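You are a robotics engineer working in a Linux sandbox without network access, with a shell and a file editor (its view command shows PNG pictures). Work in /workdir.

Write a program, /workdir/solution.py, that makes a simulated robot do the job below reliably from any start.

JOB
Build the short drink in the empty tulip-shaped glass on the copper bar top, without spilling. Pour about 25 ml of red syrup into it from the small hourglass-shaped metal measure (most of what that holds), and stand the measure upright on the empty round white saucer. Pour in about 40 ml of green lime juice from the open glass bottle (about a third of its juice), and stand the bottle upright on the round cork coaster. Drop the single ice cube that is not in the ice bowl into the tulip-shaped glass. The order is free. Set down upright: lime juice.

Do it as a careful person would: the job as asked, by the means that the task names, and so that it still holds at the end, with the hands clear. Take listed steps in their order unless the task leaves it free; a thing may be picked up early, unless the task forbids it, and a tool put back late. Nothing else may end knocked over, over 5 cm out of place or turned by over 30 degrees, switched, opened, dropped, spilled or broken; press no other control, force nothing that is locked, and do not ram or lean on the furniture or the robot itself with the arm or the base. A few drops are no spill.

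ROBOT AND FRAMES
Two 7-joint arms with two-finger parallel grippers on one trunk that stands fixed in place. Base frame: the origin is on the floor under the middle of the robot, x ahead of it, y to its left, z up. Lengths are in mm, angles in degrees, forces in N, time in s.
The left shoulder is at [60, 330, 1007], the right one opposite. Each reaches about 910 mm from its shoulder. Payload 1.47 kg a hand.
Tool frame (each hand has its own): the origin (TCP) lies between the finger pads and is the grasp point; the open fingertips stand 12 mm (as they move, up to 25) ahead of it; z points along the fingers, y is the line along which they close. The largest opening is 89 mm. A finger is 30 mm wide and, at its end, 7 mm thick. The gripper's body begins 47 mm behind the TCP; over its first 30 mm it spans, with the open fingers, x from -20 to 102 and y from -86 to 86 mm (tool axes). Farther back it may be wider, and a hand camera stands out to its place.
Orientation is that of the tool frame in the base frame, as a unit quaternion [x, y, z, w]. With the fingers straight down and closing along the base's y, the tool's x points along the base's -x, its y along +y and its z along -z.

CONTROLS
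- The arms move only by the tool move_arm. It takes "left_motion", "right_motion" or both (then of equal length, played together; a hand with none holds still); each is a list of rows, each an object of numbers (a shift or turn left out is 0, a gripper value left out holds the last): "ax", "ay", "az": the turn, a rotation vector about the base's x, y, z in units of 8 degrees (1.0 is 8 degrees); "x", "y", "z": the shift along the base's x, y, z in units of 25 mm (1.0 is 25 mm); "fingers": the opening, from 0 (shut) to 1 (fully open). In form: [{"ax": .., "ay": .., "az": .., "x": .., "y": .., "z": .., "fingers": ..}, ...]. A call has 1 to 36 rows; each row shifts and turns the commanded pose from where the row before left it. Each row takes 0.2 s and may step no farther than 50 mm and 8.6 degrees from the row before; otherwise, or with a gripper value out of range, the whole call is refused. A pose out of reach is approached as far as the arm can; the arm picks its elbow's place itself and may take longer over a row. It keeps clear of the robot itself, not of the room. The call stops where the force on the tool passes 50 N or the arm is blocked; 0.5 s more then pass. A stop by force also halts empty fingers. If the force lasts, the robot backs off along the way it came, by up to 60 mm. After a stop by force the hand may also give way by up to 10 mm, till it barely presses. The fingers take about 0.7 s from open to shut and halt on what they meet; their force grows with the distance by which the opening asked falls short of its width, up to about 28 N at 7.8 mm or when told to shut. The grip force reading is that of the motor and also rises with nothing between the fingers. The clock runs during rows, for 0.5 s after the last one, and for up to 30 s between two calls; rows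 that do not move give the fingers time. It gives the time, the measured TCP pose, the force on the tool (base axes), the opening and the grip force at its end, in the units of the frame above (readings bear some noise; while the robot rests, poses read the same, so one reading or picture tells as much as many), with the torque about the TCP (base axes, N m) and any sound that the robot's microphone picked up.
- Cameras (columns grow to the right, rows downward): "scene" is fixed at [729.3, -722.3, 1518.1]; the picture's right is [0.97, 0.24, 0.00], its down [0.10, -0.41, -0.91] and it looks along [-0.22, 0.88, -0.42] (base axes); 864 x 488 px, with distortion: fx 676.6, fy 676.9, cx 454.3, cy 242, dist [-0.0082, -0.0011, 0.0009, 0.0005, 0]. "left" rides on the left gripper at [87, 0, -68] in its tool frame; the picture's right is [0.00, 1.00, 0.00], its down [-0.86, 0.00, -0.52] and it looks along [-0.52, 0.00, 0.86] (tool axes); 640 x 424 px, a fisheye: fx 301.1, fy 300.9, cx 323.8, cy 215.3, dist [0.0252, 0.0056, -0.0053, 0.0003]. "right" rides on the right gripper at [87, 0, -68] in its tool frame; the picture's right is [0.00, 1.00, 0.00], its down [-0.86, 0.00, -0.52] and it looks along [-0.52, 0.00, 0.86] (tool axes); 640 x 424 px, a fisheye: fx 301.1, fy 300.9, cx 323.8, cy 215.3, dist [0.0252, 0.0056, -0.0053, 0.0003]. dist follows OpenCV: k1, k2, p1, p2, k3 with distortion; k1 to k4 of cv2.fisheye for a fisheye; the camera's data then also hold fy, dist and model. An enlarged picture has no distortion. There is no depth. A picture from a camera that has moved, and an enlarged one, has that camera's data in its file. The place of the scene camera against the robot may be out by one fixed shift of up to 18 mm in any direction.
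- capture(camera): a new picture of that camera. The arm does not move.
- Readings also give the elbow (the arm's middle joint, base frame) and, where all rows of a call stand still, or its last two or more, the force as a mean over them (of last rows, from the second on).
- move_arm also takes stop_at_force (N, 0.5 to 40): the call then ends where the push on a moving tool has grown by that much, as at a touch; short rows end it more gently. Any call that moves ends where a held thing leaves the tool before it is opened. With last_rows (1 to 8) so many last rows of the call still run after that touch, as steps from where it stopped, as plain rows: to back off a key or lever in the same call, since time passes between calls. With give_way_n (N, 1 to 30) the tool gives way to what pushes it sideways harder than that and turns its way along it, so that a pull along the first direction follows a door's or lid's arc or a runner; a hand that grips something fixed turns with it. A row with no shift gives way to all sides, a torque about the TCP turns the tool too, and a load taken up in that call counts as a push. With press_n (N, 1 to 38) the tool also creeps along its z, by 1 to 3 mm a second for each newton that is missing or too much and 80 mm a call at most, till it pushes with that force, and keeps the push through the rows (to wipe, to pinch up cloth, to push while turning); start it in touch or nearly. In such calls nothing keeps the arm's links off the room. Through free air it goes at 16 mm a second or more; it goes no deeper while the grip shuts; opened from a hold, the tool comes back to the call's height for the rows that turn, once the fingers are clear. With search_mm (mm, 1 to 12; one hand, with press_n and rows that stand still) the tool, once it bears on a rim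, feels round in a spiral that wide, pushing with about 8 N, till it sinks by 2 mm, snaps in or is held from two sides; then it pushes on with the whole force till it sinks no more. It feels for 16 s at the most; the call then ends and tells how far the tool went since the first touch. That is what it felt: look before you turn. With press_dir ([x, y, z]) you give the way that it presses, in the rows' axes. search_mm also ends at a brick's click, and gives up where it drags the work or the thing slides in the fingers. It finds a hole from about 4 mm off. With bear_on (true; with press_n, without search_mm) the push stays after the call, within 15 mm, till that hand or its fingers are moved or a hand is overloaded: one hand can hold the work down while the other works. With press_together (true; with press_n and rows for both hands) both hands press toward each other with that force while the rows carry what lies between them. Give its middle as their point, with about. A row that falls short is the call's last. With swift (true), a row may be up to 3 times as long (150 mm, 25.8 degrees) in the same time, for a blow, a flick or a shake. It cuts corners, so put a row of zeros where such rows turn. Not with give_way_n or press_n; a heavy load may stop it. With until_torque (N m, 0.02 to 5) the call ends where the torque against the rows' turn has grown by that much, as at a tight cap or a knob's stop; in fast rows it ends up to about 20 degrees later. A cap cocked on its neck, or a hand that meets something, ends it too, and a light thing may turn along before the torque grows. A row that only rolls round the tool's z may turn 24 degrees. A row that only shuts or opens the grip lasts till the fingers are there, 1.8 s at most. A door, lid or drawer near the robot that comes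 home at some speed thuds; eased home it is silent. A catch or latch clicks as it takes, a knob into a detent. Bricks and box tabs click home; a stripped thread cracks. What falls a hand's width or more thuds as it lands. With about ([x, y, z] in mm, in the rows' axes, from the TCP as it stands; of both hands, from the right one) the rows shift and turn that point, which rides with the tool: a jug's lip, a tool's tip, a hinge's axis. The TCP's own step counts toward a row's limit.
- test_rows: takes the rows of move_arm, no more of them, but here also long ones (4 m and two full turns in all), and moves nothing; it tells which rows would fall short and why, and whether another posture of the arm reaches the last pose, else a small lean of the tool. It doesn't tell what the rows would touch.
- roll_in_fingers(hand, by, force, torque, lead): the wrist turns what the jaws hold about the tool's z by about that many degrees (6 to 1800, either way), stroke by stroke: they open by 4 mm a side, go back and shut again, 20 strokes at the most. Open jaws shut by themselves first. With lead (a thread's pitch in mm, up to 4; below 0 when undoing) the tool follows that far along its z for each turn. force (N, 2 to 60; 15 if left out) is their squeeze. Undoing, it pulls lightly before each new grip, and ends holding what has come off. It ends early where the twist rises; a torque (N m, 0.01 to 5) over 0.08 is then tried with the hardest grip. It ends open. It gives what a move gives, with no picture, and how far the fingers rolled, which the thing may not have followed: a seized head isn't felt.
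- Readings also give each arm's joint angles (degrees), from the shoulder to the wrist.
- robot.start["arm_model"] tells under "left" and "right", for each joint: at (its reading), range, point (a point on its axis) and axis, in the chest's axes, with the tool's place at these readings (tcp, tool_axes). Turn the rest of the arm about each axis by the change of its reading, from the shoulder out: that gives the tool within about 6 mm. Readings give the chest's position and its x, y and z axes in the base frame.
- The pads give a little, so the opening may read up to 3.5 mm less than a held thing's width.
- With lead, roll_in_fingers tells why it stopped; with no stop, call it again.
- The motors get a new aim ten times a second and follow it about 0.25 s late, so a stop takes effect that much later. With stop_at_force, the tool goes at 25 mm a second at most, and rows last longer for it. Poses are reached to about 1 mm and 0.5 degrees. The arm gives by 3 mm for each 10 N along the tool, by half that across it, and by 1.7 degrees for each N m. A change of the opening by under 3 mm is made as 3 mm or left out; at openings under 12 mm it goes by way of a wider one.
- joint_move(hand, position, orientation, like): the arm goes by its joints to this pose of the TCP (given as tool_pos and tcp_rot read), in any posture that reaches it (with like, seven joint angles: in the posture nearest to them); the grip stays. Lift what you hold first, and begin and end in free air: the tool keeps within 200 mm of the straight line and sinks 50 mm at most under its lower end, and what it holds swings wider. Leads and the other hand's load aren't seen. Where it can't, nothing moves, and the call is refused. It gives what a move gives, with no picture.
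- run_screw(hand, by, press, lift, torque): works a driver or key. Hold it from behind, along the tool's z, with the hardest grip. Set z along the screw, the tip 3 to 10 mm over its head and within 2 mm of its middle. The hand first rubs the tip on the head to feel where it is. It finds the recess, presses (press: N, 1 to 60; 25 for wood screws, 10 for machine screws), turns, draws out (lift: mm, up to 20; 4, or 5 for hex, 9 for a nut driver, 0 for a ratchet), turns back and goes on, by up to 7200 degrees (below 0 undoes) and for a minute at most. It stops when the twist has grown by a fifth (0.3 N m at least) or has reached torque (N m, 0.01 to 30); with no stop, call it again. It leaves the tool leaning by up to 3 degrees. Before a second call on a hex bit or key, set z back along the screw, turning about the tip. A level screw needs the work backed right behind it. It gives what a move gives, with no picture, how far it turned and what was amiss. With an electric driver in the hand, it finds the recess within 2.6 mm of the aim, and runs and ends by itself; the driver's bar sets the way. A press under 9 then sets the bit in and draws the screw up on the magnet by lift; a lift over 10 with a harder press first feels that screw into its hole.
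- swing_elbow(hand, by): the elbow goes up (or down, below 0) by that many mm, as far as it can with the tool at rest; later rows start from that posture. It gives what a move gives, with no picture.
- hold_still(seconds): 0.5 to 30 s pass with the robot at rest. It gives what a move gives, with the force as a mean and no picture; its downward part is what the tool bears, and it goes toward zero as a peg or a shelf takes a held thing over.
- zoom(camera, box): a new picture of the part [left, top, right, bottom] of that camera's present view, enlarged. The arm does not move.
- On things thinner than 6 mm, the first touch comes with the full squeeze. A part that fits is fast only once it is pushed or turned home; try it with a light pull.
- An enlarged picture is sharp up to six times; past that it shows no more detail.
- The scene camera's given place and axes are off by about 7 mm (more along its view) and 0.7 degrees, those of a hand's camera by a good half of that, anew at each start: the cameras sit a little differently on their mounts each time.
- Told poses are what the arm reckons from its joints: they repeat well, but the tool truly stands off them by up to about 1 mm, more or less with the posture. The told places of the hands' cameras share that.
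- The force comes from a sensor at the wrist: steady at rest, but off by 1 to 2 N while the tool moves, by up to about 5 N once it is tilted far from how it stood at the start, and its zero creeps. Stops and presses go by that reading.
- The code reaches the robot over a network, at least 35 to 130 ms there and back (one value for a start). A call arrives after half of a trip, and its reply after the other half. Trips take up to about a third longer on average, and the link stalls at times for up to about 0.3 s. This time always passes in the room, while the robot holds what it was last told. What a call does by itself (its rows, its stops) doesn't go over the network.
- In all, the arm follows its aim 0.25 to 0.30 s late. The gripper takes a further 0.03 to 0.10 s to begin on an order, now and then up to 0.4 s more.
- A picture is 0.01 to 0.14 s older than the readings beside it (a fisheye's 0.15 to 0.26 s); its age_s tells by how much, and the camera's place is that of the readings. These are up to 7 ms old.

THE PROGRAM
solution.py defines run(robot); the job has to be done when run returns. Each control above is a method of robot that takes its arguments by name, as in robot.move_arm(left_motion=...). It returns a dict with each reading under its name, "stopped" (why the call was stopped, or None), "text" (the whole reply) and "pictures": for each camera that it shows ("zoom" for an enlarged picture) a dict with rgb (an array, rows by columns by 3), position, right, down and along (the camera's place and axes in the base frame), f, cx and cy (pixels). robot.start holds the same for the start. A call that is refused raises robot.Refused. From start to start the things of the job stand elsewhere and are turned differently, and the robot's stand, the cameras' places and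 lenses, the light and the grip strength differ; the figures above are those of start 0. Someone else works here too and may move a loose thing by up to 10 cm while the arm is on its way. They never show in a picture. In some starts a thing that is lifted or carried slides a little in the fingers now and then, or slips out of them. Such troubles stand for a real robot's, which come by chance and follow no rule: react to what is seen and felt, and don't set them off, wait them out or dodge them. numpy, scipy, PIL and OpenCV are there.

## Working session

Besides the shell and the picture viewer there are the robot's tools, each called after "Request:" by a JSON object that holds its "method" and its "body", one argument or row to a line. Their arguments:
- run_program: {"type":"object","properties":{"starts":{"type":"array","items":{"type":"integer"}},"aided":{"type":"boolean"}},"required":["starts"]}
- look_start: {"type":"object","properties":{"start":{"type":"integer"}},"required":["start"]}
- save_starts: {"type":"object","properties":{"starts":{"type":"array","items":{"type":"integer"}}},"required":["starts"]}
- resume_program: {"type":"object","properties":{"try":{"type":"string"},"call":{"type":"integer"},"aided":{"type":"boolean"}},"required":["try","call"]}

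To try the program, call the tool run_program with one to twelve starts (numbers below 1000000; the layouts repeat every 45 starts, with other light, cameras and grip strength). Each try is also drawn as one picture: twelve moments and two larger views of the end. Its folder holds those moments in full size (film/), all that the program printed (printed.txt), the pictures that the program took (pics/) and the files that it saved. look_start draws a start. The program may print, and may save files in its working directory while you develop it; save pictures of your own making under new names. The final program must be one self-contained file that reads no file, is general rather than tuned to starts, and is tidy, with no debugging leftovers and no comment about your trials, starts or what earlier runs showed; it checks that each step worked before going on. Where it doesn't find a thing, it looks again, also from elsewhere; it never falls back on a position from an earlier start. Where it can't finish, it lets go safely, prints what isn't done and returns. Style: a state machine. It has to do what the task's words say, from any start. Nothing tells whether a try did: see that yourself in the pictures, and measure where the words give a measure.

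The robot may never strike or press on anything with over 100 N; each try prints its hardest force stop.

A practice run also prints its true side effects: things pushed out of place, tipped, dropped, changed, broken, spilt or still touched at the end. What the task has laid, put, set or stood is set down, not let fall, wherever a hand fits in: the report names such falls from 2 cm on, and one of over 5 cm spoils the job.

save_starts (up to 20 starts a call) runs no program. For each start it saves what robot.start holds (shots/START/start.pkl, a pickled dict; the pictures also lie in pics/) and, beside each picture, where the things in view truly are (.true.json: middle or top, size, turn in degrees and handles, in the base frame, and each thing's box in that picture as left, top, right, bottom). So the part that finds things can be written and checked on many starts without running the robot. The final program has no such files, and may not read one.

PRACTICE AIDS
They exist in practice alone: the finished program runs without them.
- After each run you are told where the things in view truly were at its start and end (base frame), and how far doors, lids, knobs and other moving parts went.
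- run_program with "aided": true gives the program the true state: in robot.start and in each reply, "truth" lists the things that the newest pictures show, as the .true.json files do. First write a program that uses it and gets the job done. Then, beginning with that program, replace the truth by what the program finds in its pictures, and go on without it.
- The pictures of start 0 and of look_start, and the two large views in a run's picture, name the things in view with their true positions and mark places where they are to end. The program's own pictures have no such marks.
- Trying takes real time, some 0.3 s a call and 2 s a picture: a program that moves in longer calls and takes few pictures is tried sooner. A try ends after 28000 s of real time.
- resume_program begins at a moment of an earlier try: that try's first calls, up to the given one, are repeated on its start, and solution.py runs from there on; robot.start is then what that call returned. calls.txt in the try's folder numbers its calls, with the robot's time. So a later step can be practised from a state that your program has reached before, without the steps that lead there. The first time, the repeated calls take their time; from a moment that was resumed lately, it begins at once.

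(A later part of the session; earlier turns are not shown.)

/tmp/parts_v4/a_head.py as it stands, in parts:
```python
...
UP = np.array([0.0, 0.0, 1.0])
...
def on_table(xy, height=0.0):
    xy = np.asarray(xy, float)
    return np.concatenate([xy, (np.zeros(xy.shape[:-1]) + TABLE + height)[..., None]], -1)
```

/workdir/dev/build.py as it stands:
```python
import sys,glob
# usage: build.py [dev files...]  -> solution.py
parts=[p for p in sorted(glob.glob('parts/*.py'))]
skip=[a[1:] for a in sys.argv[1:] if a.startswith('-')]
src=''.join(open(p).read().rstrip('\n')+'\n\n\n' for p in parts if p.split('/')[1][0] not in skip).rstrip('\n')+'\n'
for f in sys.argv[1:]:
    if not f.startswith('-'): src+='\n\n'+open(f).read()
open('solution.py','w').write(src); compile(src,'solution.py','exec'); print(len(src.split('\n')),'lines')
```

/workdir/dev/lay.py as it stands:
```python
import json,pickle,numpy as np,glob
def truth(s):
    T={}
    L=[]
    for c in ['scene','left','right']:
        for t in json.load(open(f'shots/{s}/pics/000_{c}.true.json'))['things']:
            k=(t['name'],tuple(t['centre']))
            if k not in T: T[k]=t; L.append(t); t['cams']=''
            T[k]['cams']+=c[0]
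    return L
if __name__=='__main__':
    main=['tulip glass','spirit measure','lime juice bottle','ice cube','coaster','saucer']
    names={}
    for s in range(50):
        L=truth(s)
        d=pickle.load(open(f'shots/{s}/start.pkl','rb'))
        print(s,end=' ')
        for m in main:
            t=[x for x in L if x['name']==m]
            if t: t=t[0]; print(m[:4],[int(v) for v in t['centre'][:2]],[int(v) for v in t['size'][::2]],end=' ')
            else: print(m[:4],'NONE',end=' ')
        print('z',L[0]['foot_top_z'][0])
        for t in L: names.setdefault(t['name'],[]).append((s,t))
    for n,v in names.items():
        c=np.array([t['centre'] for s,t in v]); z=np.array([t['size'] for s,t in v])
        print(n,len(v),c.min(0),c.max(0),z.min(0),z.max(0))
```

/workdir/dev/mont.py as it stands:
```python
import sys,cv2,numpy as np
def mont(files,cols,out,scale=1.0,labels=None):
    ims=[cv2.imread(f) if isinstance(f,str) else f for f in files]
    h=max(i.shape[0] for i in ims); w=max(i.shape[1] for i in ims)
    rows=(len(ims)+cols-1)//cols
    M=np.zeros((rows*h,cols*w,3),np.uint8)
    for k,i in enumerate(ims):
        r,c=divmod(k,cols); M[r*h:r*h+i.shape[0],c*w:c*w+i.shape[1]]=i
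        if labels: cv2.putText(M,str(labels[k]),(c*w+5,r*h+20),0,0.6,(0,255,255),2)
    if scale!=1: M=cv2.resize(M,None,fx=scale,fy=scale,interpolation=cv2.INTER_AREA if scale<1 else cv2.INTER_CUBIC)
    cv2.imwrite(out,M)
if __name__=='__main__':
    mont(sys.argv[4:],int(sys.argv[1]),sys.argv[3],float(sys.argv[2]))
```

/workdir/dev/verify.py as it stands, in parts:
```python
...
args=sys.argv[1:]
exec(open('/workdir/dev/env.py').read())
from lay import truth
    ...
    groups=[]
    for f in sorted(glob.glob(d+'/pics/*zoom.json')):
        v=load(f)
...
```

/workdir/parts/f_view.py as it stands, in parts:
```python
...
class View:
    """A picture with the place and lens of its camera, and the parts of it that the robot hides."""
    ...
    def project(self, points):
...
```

View /workdir/view/a.png

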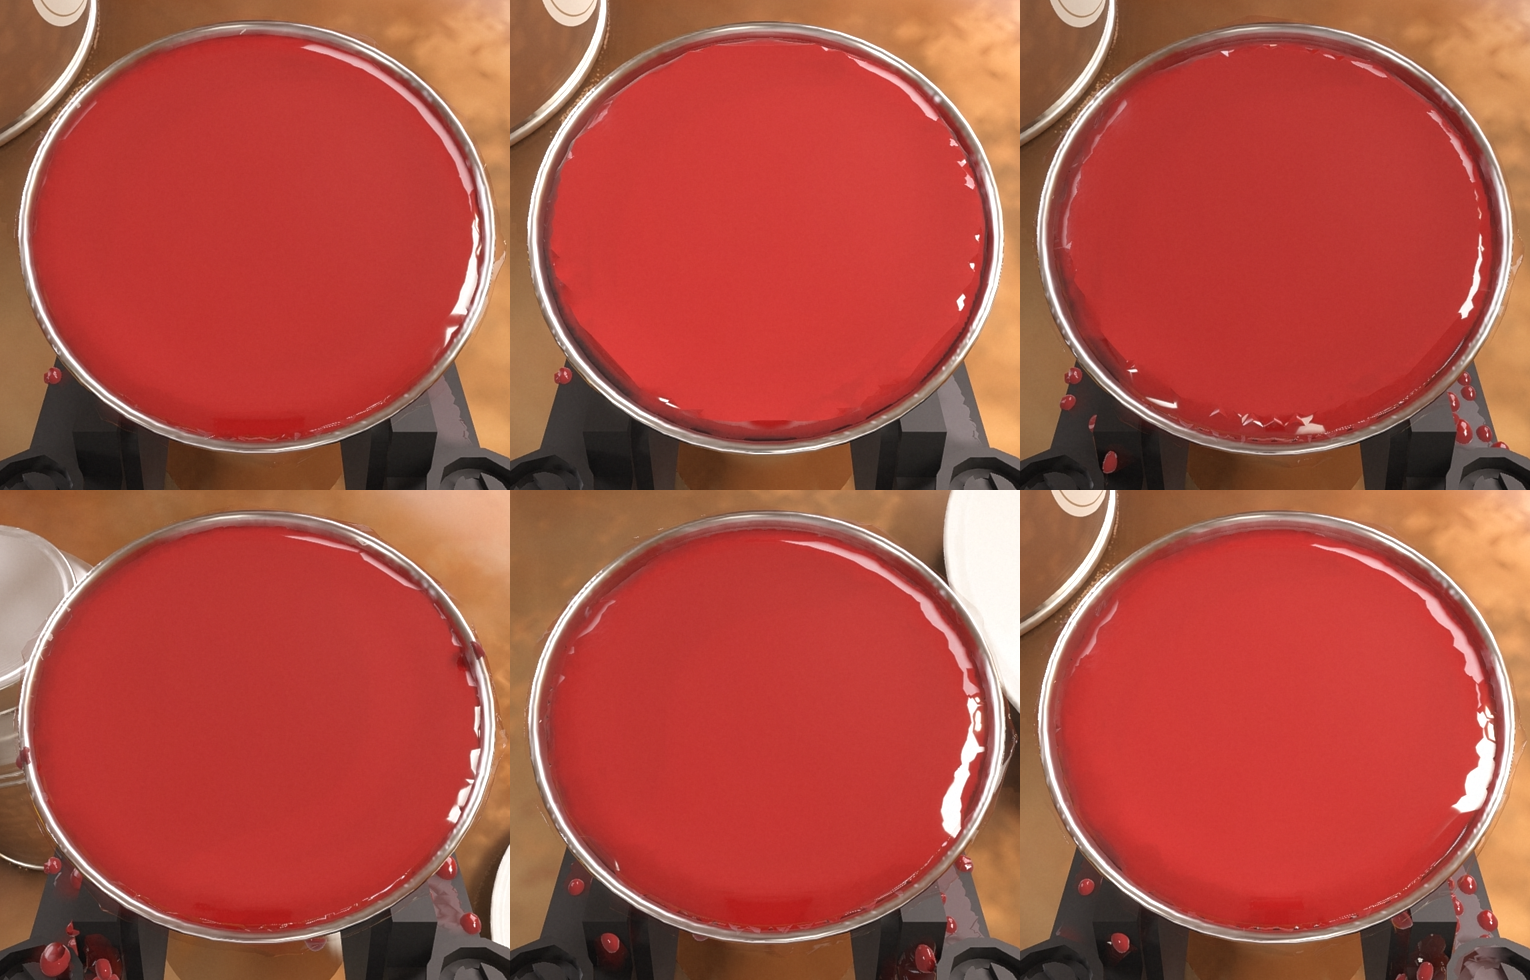

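```bash
cd /workdir && export OMP_NUM_THREADS=1 OPENBLAS_NUM_THREADS=1 && cat > /tmp/lean.py <<'E'
import sys,json
args=sys.argv[1:]
exec(open('/workdir/dev/env.py').read())
from lay import truth
def load(f):
    p=json.load(open(f)); p['rgb']=cv2.imread(f[:-4]+'png')[...,::-1].copy(); return View(p,'zoom',np.array([[0,0,-5000.,1]]))
ims=[]
for r in args:
  for d in sorted(glob.glob(f'/workdir/runs/{r}_*'),key=lambda d:int(d.split('start')[1])):
    s=int(d.split('start')[1]); g=on_table([t for t in truth(s%45) if t['name']=='saucer'][0]['centre'][:2])
    for f in sorted(glob.glob(d+'/pics/*zoom.json')):
        v=load(f); px=v.project(g+10*UP)
        if np.abs(px-320).max()<60:
            foot=g+36*UP; im=v.rgb[...,::-1].copy()
            a,b=v.project(np.array([g,g+130*UP])); ang=np.degrees(np.arctan2(b[0]-a[0],a[1]-b[1]))
            c=v.project(g+72*UP); sc=200/(v.focal[0]*130/np.linalg.norm(g-v.position))
            M=cv2.getRotationMatrix2D(tuple(map(float,c)),ang,sc); M[:,2]+=[75,115]-c
            im=cv2.warpAffine(im,M,(150,230)); cv2.line(im,(75,0),(75,230),(0,255,0),1); cv2.putText(im,str(s),(3,224),0,0.5,(255,0,0),2); ims.append(im); break
ims+=[np.zeros_like(ims[0])]*(-len(ims)%10)
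cv2.imwrite('/workdir/view/a.png',np.vstack([np.hstack(ims[i:i+10]) for i in range(0,len(ims),10)]))
E
python3 /tmp/lean.py 065 072 073 074
```

```text
(no output)
```

View /workdir/view/a.png

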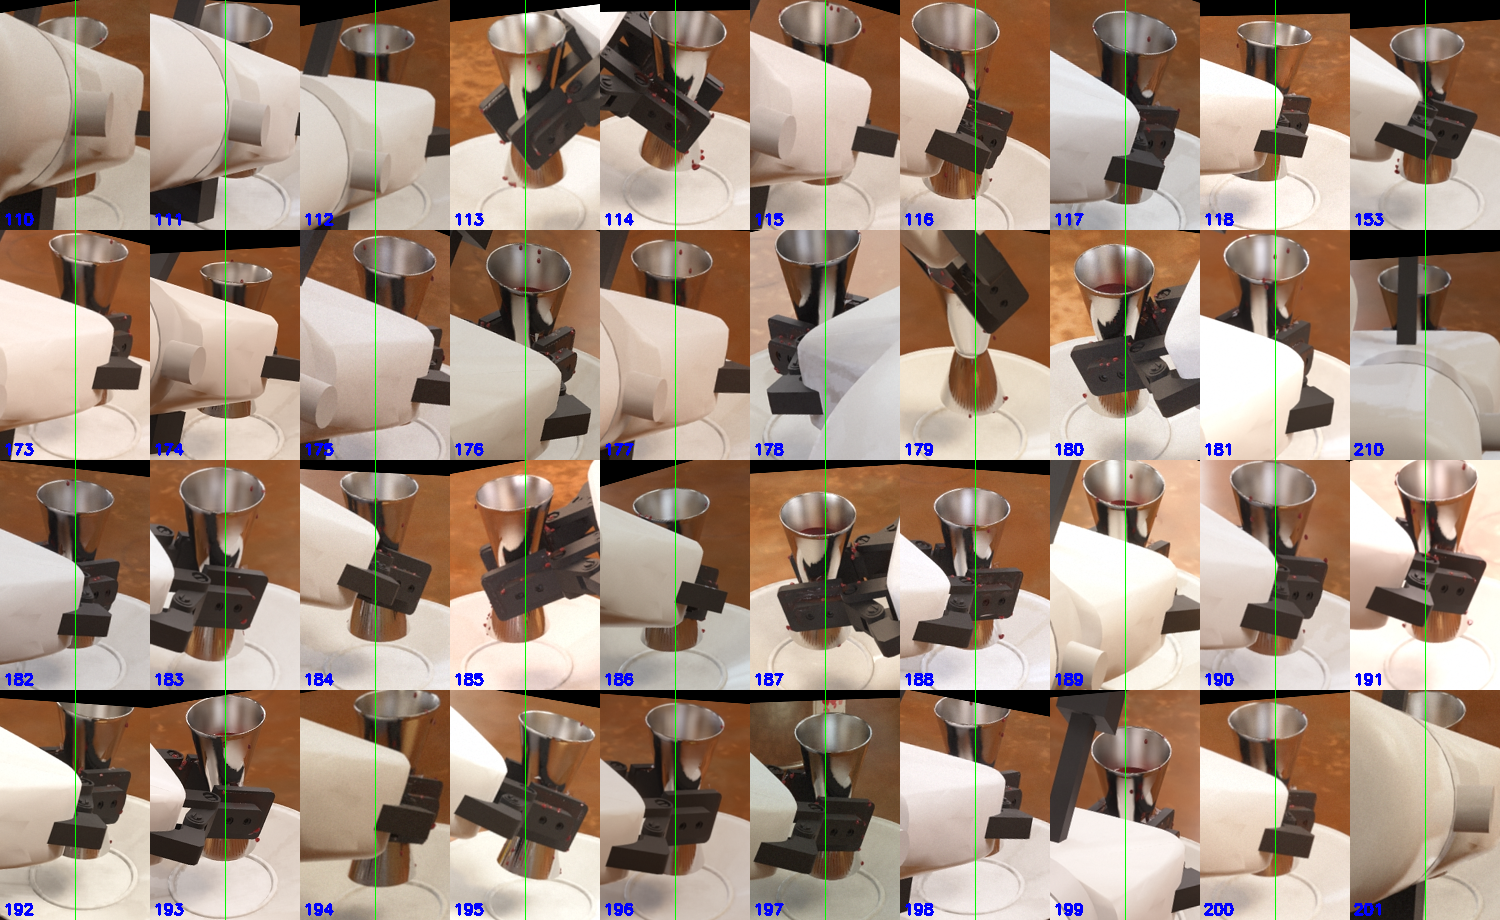

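```bash
cd /workdir && cat runs/068_start119/log.txt runs/069_start119/log.txt | cut -c1-170; grep -E "plan |in hand|side" runs/066_start119/log.txt | cut -c1-200; grep -h -E "in hand (lifted|carried pour).* w (2|4)" runs/0[5-7]*/log.txt | cut -c18-120 | awk '{print}' | tail -60; grep -n "by the waist" -A3 runs/0{29,43,46,51,65}_*/solution.py | awk -F'solution.py' '{print $2}' | sort | uniq -c | cut -c1-170
```

```text
grip 31.8 18.5 6.4 [379.8 135.7 979.5]
closed t151.8 tilt 0 mid [-0.1  0.7  0.3] w 28.0 F 27 force [ 1.1 -0.1  0.6]
moved [0, 0, 4] t154.0 tilt 0 mid [0.2 0.7 0.7] w 28.0 F 27 force [ 1.   0.1 -0.3]
moved [0, 0, 6] t156.4 tilt 0 mid [-0.4 -0.2  0.8] w 28.0 F 27 force [ 0.9 -0.2 -0.4]
moved [0, 0, 15] t159.9 tilt 0 mid [0.4 0.7 0.9] w 28.0 F 27 force [ 0.8  0.2 -0.4]
moved [0, 0, 40] t165.1 tilt 0 mid [0.1 0.3 0.8] w 28.0 F 27 force [ 1.   0.  -0.4]
moved [30, 0, 0] t169.8 tilt 0 mid [-0.1 -0.1  0.4] w 28.0 F 27 force [ 0.9  0.  -0.2]
waited t172.4 tilt 0 mid [-0.  -0.1  0.5] w 28.0 F 27 force [1.  0.2 0.1]
waited t178.0 tilt 0 mid [-0.  -0.1  0.5] w 28.0 F 27 force [ 1.1 -0.1 -0.4]
released t187.8 tilt 0 mid [-0.   0.8  0.4] w 66.0 F 0 force [1.  0.  0.5]
moved [0, 0, 25] t154.5 tilt 0 mid [-0.6 -0.3  0.3] w 27.2 F 27 force [ 1.1  0.5 -0.2]
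moved [0, 0, 40] t159.8 tilt 0 mid [-0.2 -0.3  0.2] w 27.2 F 27 force [ 1.3  0.1 -0.3]
moved [30, 0, 0] t164.4 tilt 0 mid [ 0.1 -0.6 -0.1] w 27.2 F 27 force [ 1.1  0.1 -0.3]
waited t167.1 tilt 0 mid [ 0.1 -0.5  0. ] w 27.2 F 27 force [ 1.3  0.  -0.3]
waited t172.7 tilt 0 mid [ 0.1 -0.5  0. ] w 27.2 F 27 force [0.9 0.1 0.1]
 536 #97 t101.3    plan mLP>S w27 p32 c4.9 | bLP>S w71 p11 c6.6 | cL>S w26 p51 c3.8
 576 #112 t155.6    in hand lifted tilt 14 middle off [-6.5  1.   0.8] w 28.0 F 28
   in hand lifted tilt 14 middle off [-6.5  1.   0.8] w 28.0 F 28
   in hand lifted tilt 0 middle off [ 0.9 -0.5  1.3] w 28.3 F 27
   in hand lifted tilt 0 middle off [0.3 0.2 1.1] w 28.4 F 25
   in hand lifted tilt 1 middle off [2.  0.8 1. ] w 26.0 F 27
   in hand lifted tilt 0 middle off [ 0.2 -0.1  0.3] w 27.6 F 27
   in hand lifted tilt 0 middle off [ 0.3 -0.4  1.2] w 28.0 F 22
   in hand lifted tilt 0 middle off [ 0.6 -0.5  1.2] w 29.2 F 27
   in hand lifted tilt 0 middle off [ 1.   0.1 -0.1] w 28.0 F 24
   in hand lifted tilt 1 middle off [-0.3  0.3  1. ] w 28.1 F 24
   in hand lifted tilt 0 middle off [ 1.  -0.8  1.8] w 28.5 F 27
   in hand lifted tilt 0 middle off [-0.8 -0.3 -1.7] w 26.9 F 23
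   in hand carried pour tilt 0 middle off [-1.5  0.1 -1.6] w 26.9 F 22
   in hand lifted tilt 1 middle off [ 1.6 -0.2  1.6] w 25.9 F 23
   in hand lifted tilt 0 middle off [0.9 0.1 1.8] w 27.9 F 27
   in hand carried pour tilt 0 middle off [ 0.3 -0.1  2. ] w 27.9 F 27
   in hand lifted tilt 0 middle off [1.2 0.1 2.3] w 27.9 F 27
   in hand carried pour tilt 0 middle off [ 0.7 -0.4  1.7] w 27.9 F 27
   in hand lifted tilt 1 middle off [ 1.2 -0.3  1. ] w 27.9 F 27
   in hand carried pour tilt 1 middle off [ 1.4 -0.2  0.8] w 27.9 F 27
   in hand lifted tilt 1 middle off [0.5 0.6 0.7] w 27.9 F 27
   in hand carried pour tilt 0 middle off [0.8 0.3 1.3] w 27.9 F 27
    in hand lifted tilt 0 middle off [-0.1 -0.7  1.3] w 27.9 F 28
    in hand carried pour tilt 0 middle off [ 0.5 -0.1  2.1] w 27.6 F 27
    in hand lifted tilt 0 middle off [0.4 0.4 0.3] w 27.6 F 27
    in hand carried pour tilt 0 middle off [-0.3  0.3  0.5] w 27.6 F 27
   in hand lifted tilt 0 middle off [-0.3 -1.2  1.4] w 27.5 F 19
   in hand carried pour tilt 0 middle off [-0.1 -0.3  0.7] w 27.5 F 19
   in hand lifted tilt 0 middle off [-0.3 -0.3  0.3] w 25.9 F 18
   in hand lifted tilt 0 middle off [-0.  -0.2 -0.8] w 27.5 F 27
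   in hand carried pour tilt 0 middle off [-1.2  0.1 -0.8] w 27.3 F 27
   in hand lifted tilt 0 middle off [0.6 0.3 0.5] w 26.0 F 27
   in hand lifted tilt 1 middle off [2.4 0.1 2.4] w 29.2 F 26
   in hand carried pour tilt 3 middle off [-1.6 -0.1  3.7] w 26.9 F 26
   in hand lifted tilt 0 middle off [ 1.5 -0.3  2.6] w 26.0 F 26
   in hand lifted tilt 0 middle off [0.8 0.2 1.6] w 28.4 F 27
   in hand carried pour tilt 0 middle off [ 1.2 -0.   1.8] w 28.1 F 27
   in hand lifted tilt 0 middle off [ 0.2 -0.2 -0.7] w 26.1 F 27
   in hand lifted tilt 0 middle off [ 0.7 -0.   0.7] w 27.9 F 27
   in hand carried pour tilt 0 middle off [0.5 0.1 1.1] w 27.9 F 27
   in hand lifted tilt 0 middle off [ 0.5  0.9 -0. ] w 26.0 F 27
   in hand lifted tilt 1 middle off [-0.4  0.6 -1.2] w 27.6 F 27
   in hand carried pour tilt 1 middle off [-1.1  0.5 -1. ] w 27.6 F 27
   in hand lifted tilt 0 middle off [-1.8 -0.   0.1] w 26.0 F 27
   in hand lifted tilt 1 middle off [1.1 0.3 1.1] w 28.9 F 27
   in hand carried pour tilt 0 middle off [-1.5  0.1  0.9] w 27.6 F 24
   in hand lifted tilt 0 middle off [ 1.  -0.3  0.5] w 26.0 F 28
     19 
     20 -247-        Grip((18.5, 18.5), (32, 40), (5, 12), (40, 66), 27.0, 3.0),             # steeper, where it may come to lean
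     20 -248-        Grip((64, 66), (8, 70), (7, 13), (58, 72), 43.0, 10.0),                 # by the rim
     20 -249-        Grip((66, 66), (60, 90), (6, 12), (58, 72), 43.0, 11.0, False))),
     20 :246:        Grip((18.5, 18.5), (22, 32), (5, 12), (40, 66), 27.0, 0.0),             # by the waist
```

```bash
cd /workdir && grep -E "plan .*P>[^|]* w43" runs/0*/log.txt | cut -c1-170; grep -n -h "by the rim" -B2 runs/0{19,29,30,31,36,43,44,45,46,47}_*/solution.py | cut -d- -f2- | sed 's/^[0-9]*://' | sort | uniq -c | cut -c1-170; ls -d runs/0{19,20,21,22,23,24,25,26,27,28,29,30,31,36}_*; head -c 600 runs/0{20,21,22,23,24,25,26,27,28}_*/printed.txt | cut -c1-200 | head -90
```

```text
runs/032_start14/log.txt: 218 #143 t200.7    plan mLP>S w43 p54 c4.0 | bLP>S w71 p23 c6.1 | cL>S w26 p46 c3.6
runs/034_start13/log.txt: 149 #78 t102.3    plan mLP>S w43 p36 c5.6 | bRP>S w71 p20 c6.2 | cL>S w26 p83 c3.7
runs/034_start14/log.txt: 149 #78 t96.4    plan mLP>S w43 p41 c4.3 | bLP>S w71 p22 c5.5 | cL>S w26 p51 c3.6
runs/034_start14/log.txt: 326 #157 t232.9    plan mLP>S w43 p44 c4.2 | bLP>S w71 p16 c5.4 | cL>S w26 p48 c3.7
runs/036_start18/log.txt: 328 #112 t131.3    plan mLP>S w43 p14 c5.2 | bRP>S w71 p20 c5.1 | cL>S w26 p45 c3.3
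runs/036_start19/log.txt: 327 #110 t134.0    plan mLP>S w43 p50 c5.3 | bLP>S w71 p20 c5.2 | cL>S w26 p48 c3.4
runs/036_start20/log.txt: 334 #108 t133.4    plan bL>[555 -25] w50 p43 c1.8 | mLP>S w43 p40 c4.9 | bLP>S w71 p14 c4.5 | cR>S w26 p47 c4.1
runs/036_start21/log.txt: 308 #107 t128.7    plan mLP>S w43 p55 c4.2 | bLP>S w71 p20 c5.1 | cR>S w26 p45 c3.5
runs/036_start22/log.txt: 308 #110 t126.9    plan mLP>S w43 p40 c4.7 | bLP>S w71 p20 c6.0 | cR>S w26 p53 c3.5
runs/036_start23/log.txt: 298 #108 t130.4    plan mRP>S w43 p41 c4.9 | bRP>S w71 p9 c5.9 | cR>S w26 p57 c3.6
runs/041_start21/log.txt:  16 #107 t129.9    plan mLP>S w43 p52 c4.1 | bLP>S w71 p16 c5.4 | cL>S w26 p47 c3.6
runs/042_start21/log.txt:  16 #107 t129.9    plan mLP>S w43 p52 c4.1 | bLP>S w71 p16 c5.4 | cL>S w26 p47 c3.6
runs/046_start43/log.txt: 476 #94 t96.8    plan mLP>S w43 p57 c18.1 | bLP>S w71 p18 c5.6 | cL>S w26 p52 c3.4
runs/046_start44/log.txt: 464 #96 t105.8    plan mLP>S w43 p64 c15.3 | bLP>S w71 p11 c6.4 | cL>S w26 p62 c3.9
runs/046_start44/log.txt:1096 #214 t307.1    plan mLP>S w43 p45 c16.4 | bLP>S w71 p18 c6.1 | cL>S w26 p58 c4.0
runs/047_start88/log.txt: 421 #92 t103.3    plan mLP>S w43 p59 c16.4 | bLP>S w71 p18 c5.9 | cL>S w26 p50 c3.6
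runs/047_start89/log.txt: 495 #95 t100.7    plan cL>[617 320] w26 p85 c1.6 | mLP>S w43 p55 c14.3 | bLP>S w71 p17 c6.2 | cL>S w26 p47 c3.2
runs/019_start2
runs/019_start3
runs/019_start4
runs/019_start5
runs/020_start5
runs/021_start5
runs/022_start2
runs/023_start5
runs/024_start5
runs/025_start3
runs/026_start3
runs/027_start3
runs/028_start3
runs/029_start10
runs/029_start11
runs/029_start6
runs/029_start7
runs/029_start8
runs/029_start9
runs/030_start12
runs/030_start13
runs/030_start14
runs/030_start15
runs/030_start16
runs/030_start17
runs/031_start12
runs/031_start13
runs/031_start14
runs/031_start15
runs/031_start16
runs/031_start17
runs/036_start18
runs/036_start19
runs/036_start20
runs/036_start21
runs/036_start22
runs/036_start23
==> runs/020_start5/printed.txt <==

==> runs/021_start5/printed.txt <==

==> runs/022_start2/printed.txt <==

==> runs/023_start5/printed.txt <==

==> runs/024_start5/printed.txt <==

==> runs/025_start3/printed.txt <==

==> runs/026_start3/printed.txt <==

==> runs/027_start3/printed.txt <==

==> runs/028_start3/printed.txt <==
```

```bash
cd /workdir && cp dev/solution_clean_v4.py solution.py && python3 dev/build.py && cmp solution.py dev/solution_clean_v4.py && echo same && wc -l solution.py parts/*.py
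```

```text
1975 lines
same
  1974 solution.py
    91 parts/a_head.py
   164 parts/b_things.py
   225 parts/c_arm.py
   377 parts/d_plan.py
   199 parts/e_rig.py
   255 parts/f_view.py
   156 parts/g_survey.py
   100 parts/h_scout.py
   395 parts/i_job.py
  3936 total
```

```bash
cd /workdir && cat parts/i_job.py
```

```text
# ---------------------------------------------------------------- one hold of a thing

class Hold:
    """Carries out one move: takes the thing up, carries it, tips it and lets it go, with the other hand watching."""

    def __init__(self, rig, scout, room, move):
        self.rig, self.scout, self.room = rig, scout, room
        self.name, self.pours, self.spot, self.hand, self.plan = move.name, move.pours, move.spot, move.hand, move.plan
        self.hint, self.watcher, self.origin = move.plan, OTHER[move.hand], room.things[move.name]
        self.pace = BRIMFUL if move.name == "measure" else STEADY
        self.width = None       # between the fingers, while the thing is off its support
        self.retreat = None     # the opening and the place that get the hand clear, while it is round a standing thing
        self.trail = []         # the places of its foot, and the headings of the hand, that it has been carried through

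    def planner(self, effort=0.3):
        room = replace(self.room, other=self.rig.outline(self.watcher))
        return Planner(self.rig.arms[self.hand], room, effort, self.hint)

    def present(self):
        """The plan, to be continued from where the arm is now."""
        place, rot = self.rig.pose(self.hand)
        return Batch(self.plan, q=self.rig.joints(self.hand)[None], cost=np.zeros(1),
                     at=place + self.plan["foot"] @ rot.T, yaw=bearing(rot[None, :, 1]) + 90.0)

    def replan(self, pours, spot):
        """Plans the rest of the move anew; tells whether there is a way."""
        for effort in (0.3, 1.5):
            planner, plans = self.planner(effort), self.present()
            plans = planner.set_downs(planner.pours(plans, self.name) if pours else plans, self.name, spot)
            if len(plans):
                self.plan = self.hint = plans.best()
                return True
        return False

    def reach(self):
        """Takes the open hand near the thing and makes sure that it is there."""
        plan, opening = self.plan, self.plan["opening"][0]
        self.rig.fingers(self.hand, opening, opening)
        self.rig.travel(self.hand, plan["ready_q"][0], self.planner().room)
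        foot, yaw = confirm(self.scout.capture(self.hand), self.name, self.origin, self.room.cube_yaw, 6.0)
        self.origin = self.room.things[self.name] = (self.origin + foot) / 2
        plan["grasp_yaw"] = plan["grasp_yaw"] + yaw - self.room.cube_yaw
        self.plan = self.planner().approaches(plan, self.name, self.rig.joints(self.hand))
        if not len(self.plan):
            raise NoWay(f"no free way in to the {self.name}")

    def grasp(self):
        place, rot = upright_pose(self.plan, self.origin, self.plan["grasp_yaw"])
        ready, opening, width = place + self.plan["way_in"], self.plan["opening"][0], self.plan["width"][0]
        self.retreat = opening, ready
        self.rig.glide(self.hand, ready, rot, CAREFUL)
        self.rig.glide(self.hand, place, rot, CAREFUL)
        self.rig.fingers(self.hand, *np.arange(min(width + 9.0, opening), width - 9.0, -3.2), 0.0, 0.0)
        if abs(self.rig.opening(self.hand) - width) > 5.0:
            raise Trouble(f"the fingers did not close on the {self.name}")
        self.width, self.retreat = self.rig.opening(self.hand), None
        self.trail.append((self.origin + HOVER * UP, self.plan["grasp_yaw"]))
        self.glide(place + HOVER * UP, rot, self.pace)

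    def glide(self, places, rots, pace):
        self.rig.glide(self.hand, places, rots, pace)
        if abs(self.rig.opening(self.hand) - self.width) > 5.0:
            raise Trouble(f"the {self.name} slipped in the fingers")

    def carry(self, step):
        """Carries the thing along a planned way, coming to rest at each corner."""
        places, rots = (np.concatenate(part) for part in zip(*carry_keys(self.plan, step)))
        for leg in (slice(1, 2), slice(2, 4), slice(4, 5)):
            self.glide(places[leg], rots[leg], self.pace)
            self.trail += zip(self.plan[step + "_feet"][0, leg], self.plan[step + "_yaws"].T[leg])

    def watch(self, name, heights, path=None, halt=0.0):
        """Has the other hand look at a thing at these heights; gives the thing's foot as that hand's camera has it.

        It keeps out of this arm's coming path, and sees past the arm both now and at a halt so far along that path.
        """
        arm, foot, postures = self.rig.arms[self.hand], self.room.things[name], self.rig.joints(self.hand)[None]
        if path:
            postures = np.r_[postures, arm.follow(postures, path[0][None], path[1][None])[0][0]]
        centres, radii, tcp, tool = arm.body(postures, self.rig.opening(self.hand))
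        load = tcp[:, None] + held_points(self.plan, self.name)[0] @ np.swapaxes(tool, 1, 2)
        halts = [0, round(halt * (len(postures) - 1))]
        balls = np.r_[as_balls(centres[halts], radii), as_balls(load[halts], 8.0)]
        outlines = np.concatenate([arm.outline(postures), as_balls(load.mean(1), 100.0)[:, None]], 1)[::4]
        targets = foot + np.concatenate([SHAPES[name].ring(height) for height in heights])
        self.scout.watch(self.watcher, targets, self.room.without(name, self.name), balls, outlines)
        return confirm(self.close_up(name), name, foot, slack=10.0)[0]

    def close_up(self, name):
        shape = SHAPES[name]
        return self.scout.close_up(self.watcher, self.room.things[name] + shape.height / 2 * UP, 40.0 + shape.radius)

    def rest_watcher(self):
        load = np.r_[self.rig.pose(self.hand)[0] + 30.0 * UP, 110.0]
        self.scout.rest(self.watcher, replace(self.scout.sky, other=np.r_[self.rig.outline(self.hand), [load]]))

    def check_sag(self):
        """Has the watching camera make sure that the vessel has not sunk in the fingers."""
        place, rot = self.rig.pose(self.hand)
        foot = place + rot @ self.plan["foot"][0]
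        view = self.scout.close_up(self.watcher, foot + SHAPES[self.name].height / 2 * UP, 130.0)
        sunk = fit_sunk(view, self.name, foot)
        if sunk > 8.0:
            self.plan["foot"] = self.plan["foot"] - sunk * UP @ rot
            raise Trouble(f"the {self.name} has sunk in the fingers")

    def tipped(self, tilts):
        places, rots = pour_poses(self.plan, self.name, self.room.things["glass"], tilts)
        return places[0], rots[0]

    def tip(self, start, end, pace):
        self.glide(*self.tipped(np.linspace(start, end, 13)[1:]), pace)

    def set_down(self):
        """Lowers the thing till it bears, and lets go."""
        place, rot = upright_pose(self.plan, self.plan["stand_at"], self.plan["stand_yaw"])
        self.rig.lower(self.hand, place[0], rot[0])
        self.let_go()

    def let_go(self):
        self.room.things[self.name] = self.plan["stand_at"][0]
        self.width, self.retreat = None, (self.plan["release"][0], self.rig.pose(self.hand)[0] + self.plan["way_out"])
        self.back_off()

    def back_off(self):
        (opening, place), width = self.retreat, self.rig.opening(self.hand)
        self.rig.fingers(self.hand, *np.minimum([width + 3.0, width + 7.0, opening, opening], opening))
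        self.retreat = None
        self.rig.glide(self.hand, place, self.rig.pose(self.hand)[1][None], CAREFUL)

    def put_back(self):
        """Takes the thing back the way that it came, higher if it has sunk in the fingers, and stands it down."""
        shape, width = SHAPES[self.name], self.rig.opening(self.hand)
        held_at = -self.plan["foot"][0] @ tool_axes(0.0, self.plan["pitch"][0])[2]
        heights = np.arange(held_at, shape.height)
        now_at = heights[np.argmin(np.abs(2 * shape.radius_at(heights) - width))]
        sunk = now_at - held_at if abs(width - self.width) > 3.0 else 0.0
        self.width = width
        self.rig.shift(self.hand, sunk * UP, self.pace)
        while self.trail:
            foot, yaw = self.trail[-1]
            self.glide(*upright_pose(self.plan, foot + sunk * UP, yaw), self.pace)
            self.trail.pop()
        self.plan.update(stand_at=self.origin[None], stand_yaw=self.plan["grasp_yaw"], release=self.plan["opening"],
                         way_out=self.plan["way_in"])
        self.set_down()

    def abandon(self):
        """Ends the move after a setback, with the hand empty and clear."""
        if self.width is not None:
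            self.rig.wait(1.0)
            if self.rig.opening(self.hand) > 12.0:
                self.rest_watcher()
                self.put_back()
            else:
                place = self.rig.pose(self.hand)[0]
                self.room.things[self.name] = on_table(self.present()["at"][0, :2])
                self.width, self.retreat = None, (self.plan["opening"][0], place + self.plan["way_in"])
        if self.retreat is not None:
            self.back_off()


# ---------------------------------------------------------------- the job

class State(Enum):
    SURVEY = auto()
    PLAN = auto()
    TAKE = auto()
    BRING = auto()
    POUR = auto()
    DELIVER = auto()
    STAND = auto()
    DROP = auto()
    RECOVER = auto()
    GIVE_UP = auto()
    DONE = auto()


class Job:
    """The state machine: each state is the method of that name, which gives the next state or raises Trouble."""

    MOST_SETBACKS = 7
    LEAST_FLOW = 7.5    # ml that a further degree of tilt gives at the least, once the juice runs

    def __init__(self, robot):
        self.rig = Rig(robot)
        self.scout = Scout(self.rig)
        self.room, self.moves, self.hold = None, [], None
        self.to_pour = {name: pour.amount for name, pour in POURS.items()}
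        self.to_stand = set(TASKS)
        self.level = 0.0        # of the drink, as it was last seen
        self.bases = {}         # the level at which each pour began

    def run(self):
        state, setbacks = State.SURVEY, 0
        while state is not State.DONE:
            try:
                state = getattr(self, state.name.lower())()
            except Trouble as trouble:
                print(f"Setback in state {state.name}: {trouble}.")
                setbacks += 4 if state in (State.SURVEY, State.PLAN) else 1
                state = State.RECOVER if setbacks < self.MOST_SETBACKS else State.GIVE_UP

    def survey(self):
        """Finds the things and the clutter, from other places again while something is missing."""
        last, found = self.room.things if self.room else {}, {}
        for scatter in (1.0, 2.0, 2.0):
            sweep = Sweep(self.scout.survey(scatter))
            for name in (name for name in LOOKS if not found.get(name)):
                let_go_in_glass = name == "cube" and name in last and np.hypot(*(last[name] - last["glass"])[:2]) < 40.0
                if let_go_in_glass and found["glass"] and sweep.cube_in(found["glass"][0], self.level):
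                    self.to_stand.discard(name)
                if name != "cube" or name in self.to_stand:
                    stands = [found[stand][0] for stand in ("coaster", "saucer") if name in POURS and found[stand]]
                    found[name] = sweep.find(name, stands, last.get(name))
                else:
                    found.pop(name, None)
            if all(found.values()):
                break
        else:
            raise Trouble("not found: " + ", ".join(name for name in found if not found[name]))
        things = {name: foot for name, (foot, _) in found.items()}
        self.room = Room(Room.field_of(sweep.clutter(things)), things, found.get("cube", (None, 0.0))[1])
        for name in POURS:
            stands = name not in self.to_pour and np.hypot(*(things[name] - things[TASKS[name].stand])[:2]) < 15.0
            self.to_stand = self.to_stand - {name} if stands else self.to_stand | {name}
        return State.PLAN if self.to_stand else State.DONE

    def plan(self):
        """Seeks the moves that do the rest of the job, harder and with less margin while it finds none."""
        resting = {hand: self.rig.outline(hand) for hand in HANDS}
        for effort in (1.0, 2.0, 2.5):
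            self.moves = plan_moves(self.rig.arms, self.room, resting, self.to_pour, self.to_stand, effort)
            if self.moves:
                return State.TAKE
            self.room = self.room.eased(4.0)
        raise NoWay("no way was found to do the job")

    def take(self):
        self.hold = Hold(self.rig, self.scout, self.room.eased(3.0), self.moves.pop(0))
        self.hold.reach()
        self.hold.grasp()
        return State.BRING if self.hold.pours else State.DELIVER

    def bring(self):
        """Brings the vessel to the glass, in a posture from which it can be tipped."""
        hold = self.hold
        for _ in range(3):
            if not hold.replan(True, hold.spot):
                break
            hold.carry("pour")
            if len(hold.planner().tips(hold.present(), hold.name)):
                return State.POUR
        raise NoWay(f"no way to pour from the {hold.name}")

    def pour(self):
        """Pours while the other hand's camera gauges the drink."""
        hold, pour = self.hold, POURS[self.hold.name]
        path = hold.tipped(np.linspace(0, pour.most_tilt, 13)[1:])
        glass = hold.watch("glass", (38.0, 60.0), path, pour.pause_tilt / pour.most_tilt)
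        if TASKS[hold.name].sag:
            hold.check_sag()
        (self.pour_syrup if hold.name == "measure" else self.pour_juice)(glass)
        short = self.to_pour.pop(hold.name)
        if short > pour.slack:
            print(f"Not done: tipped to its limit, the {hold.name} gave about {short:.0f} ml too little.")
        hold.pace = STEADY
        hold.rest_watcher()
        return State.DELIVER

    def start_gauge(self, glass):
        """Finds the level of the drink; one that differs from the last counts once it is seen a second time."""
        gauge, last = Gauge(self.hold.close_up("glass"), glass), self.level
        if self.bases:
            gauge.find_level(last)
        self.level = gauge.level or last
        if abs(gauge.level - last) > 4.0:
            raise Trouble("the level of the drink is not seen where it was")
        self.bases.setdefault(self.hold.name, gauge.level)
        self.book()
        return gauge

    def read_gauge(self, gauge):
        gauge.follow(self.hold.close_up("glass"))
        self.level = gauge.level
        self.book()

    def book(self):
        """Takes what the drink has gained off what is still to be poured."""
        name, glass = self.hold.name, SHAPES["glass"]
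        gained = glass.volume_at(self.level) - glass.volume_at(self.bases[name])
        self.to_pour[name] = min(self.to_pour[name], POURS[name].amount - gained)

    def pour_syrup(self, glass):
        """Tips the measure at a stroke, as syrup would creep down its side."""
        hold, shape, pour, gauge = self.hold, SHAPES["measure"], POURS["measure"], self.start_gauge(glass)
        keeps, tilt = shape.holds(0.0) - (pour.amount - self.to_pour["measure"]), 0.0
        while self.to_pour["measure"] > pour.slack and tilt < pour.most_tilt:
            keeps -= self.to_pour["measure"]
            tilt = min(shape.tilt_for(keeps) + 0.5, pour.most_tilt)
            try:
                self.rig.play(hold.hand, *hold.tipped(tilt * np.array([0.13, 0.42, 0.74, 1.0])), swift=True)
                self.rig.wait(1.5)
            finally:
                hold.tip(tilt, 0.0, BRISK)
            self.rig.wait(1.0)
            self.read_gauge(gauge)
            if self.level == 0:
                raise Trouble("the syrup does not show in the glass")

    def pour_juice(self, glass):
        """Tips the bottle in short pours, each a little farther, and gauges the drink at rest between them."""
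        hold, pour, tilt = self.hold, POURS["bottle"], 83.0
        try:
            hold.tip(0.0, pour.pause_tilt, STEADY)
            gauge, at_first = self.start_gauge(glass), self.to_pour["bottle"]
            while (due := self.to_pour["bottle"]) > pour.slack and tilt < pour.most_tilt:
                step = min(np.clip(due / 15.0, 0.5, 1.4), pour.most_tilt - tilt)
                tilt += step
                try:
                    hold.tip(pour.pause_tilt, tilt, GENTLE)
                    self.rig.wait(2.5)
                finally:
                    hold.tip(tilt, pour.pause_tilt, CAREFUL)
                if at_first - due > 5.0:
                    self.to_pour["bottle"] -= self.LEAST_FLOW * step
                self.read_gauge(gauge)
        finally:
            hold.tip(pour.pause_tilt, 0.0, BRISK)

    def deliver(self):
        """Carries the thing to over its stand, or a spot."""
        if not self.hold.replan(False, self.hold.spot):
            raise NoWay(f"no way on with the {self.hold.name}")
        self.hold.carry("stand")
        return State.DROP if self.hold.name == "cube" and self.hold.spot is None else State.STAND

    def stand(self):
        hold, stand = self.hold, TASKS[self.hold.name].stand
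        if hold.spot is None:
            hold.watch(stand, (SHAPES[stand].height,))
            hold.rest_watcher()
        hold.set_down()
        view = self.scout.capture(hold.hand)
        _, yaw = confirm(view, hold.name, self.room.things[hold.name], hold.plan["stand_yaw"][0], 14.0)
        if hold.name == "cube":
            self.room = replace(self.room, cube_yaw=yaw)
        return self.finish()

    def drop(self):
        hold = self.hold
        place, rot = upright_pose(hold.plan, hold.plan["stand_at"], hold.plan["stand_yaw"])
        places, rots = pose_path([(place, rot), (place + hold.plan["way_out"], rot)], [4])
        glass = hold.watch("glass", (38.0,), (places[0], rots[0]), 1.0)
        before = drink_top(hold.close_up("glass"), glass, self.level)
        hold.glide(place, rot, CAREFUL)
        hold.let_go()
        self.rig.wait(1.0)
        change = np.abs(drink_top(hold.close_up("glass"), glass, self.level) - before).max(1)
        if np.mean(change > 0.2) < CUBE_SHARE:
            raise Trouble("the cube does not show in the glass")
        del self.room.things["cube"]
        hold.rest_watcher()
        return self.finish()

    def finish(self):
        """Ends a move that has worked."""
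        if self.hold.spot is None:
            self.to_stand.remove(self.hold.name)
        self.hold = None
        self.rest()
        return State.TAKE if self.moves else State.DONE

    def rest(self):
        for hand in HANDS:
            self.scout.rest(hand, replace(self.room or self.scout.sky, other=self.rig.outline(OTHER[hand])))

    def recover(self):
        if self.hold:
            self.hold.abandon()
            self.hold = None
        self.rest()
        return State.SURVEY

    def give_up(self):
        with suppress(Trouble):
            self.recover()
        left = [f"pouring from the {name}" for name in self.to_pour]
        left += [f"getting the {name} to the {TASKS[name].stand}" for name in TASKS if name in self.to_stand]
        print("Not done: " + (", ".join(left) or "checking the result") + ".")
        return State.DONE


def run(robot):
    Job(robot).run()
```

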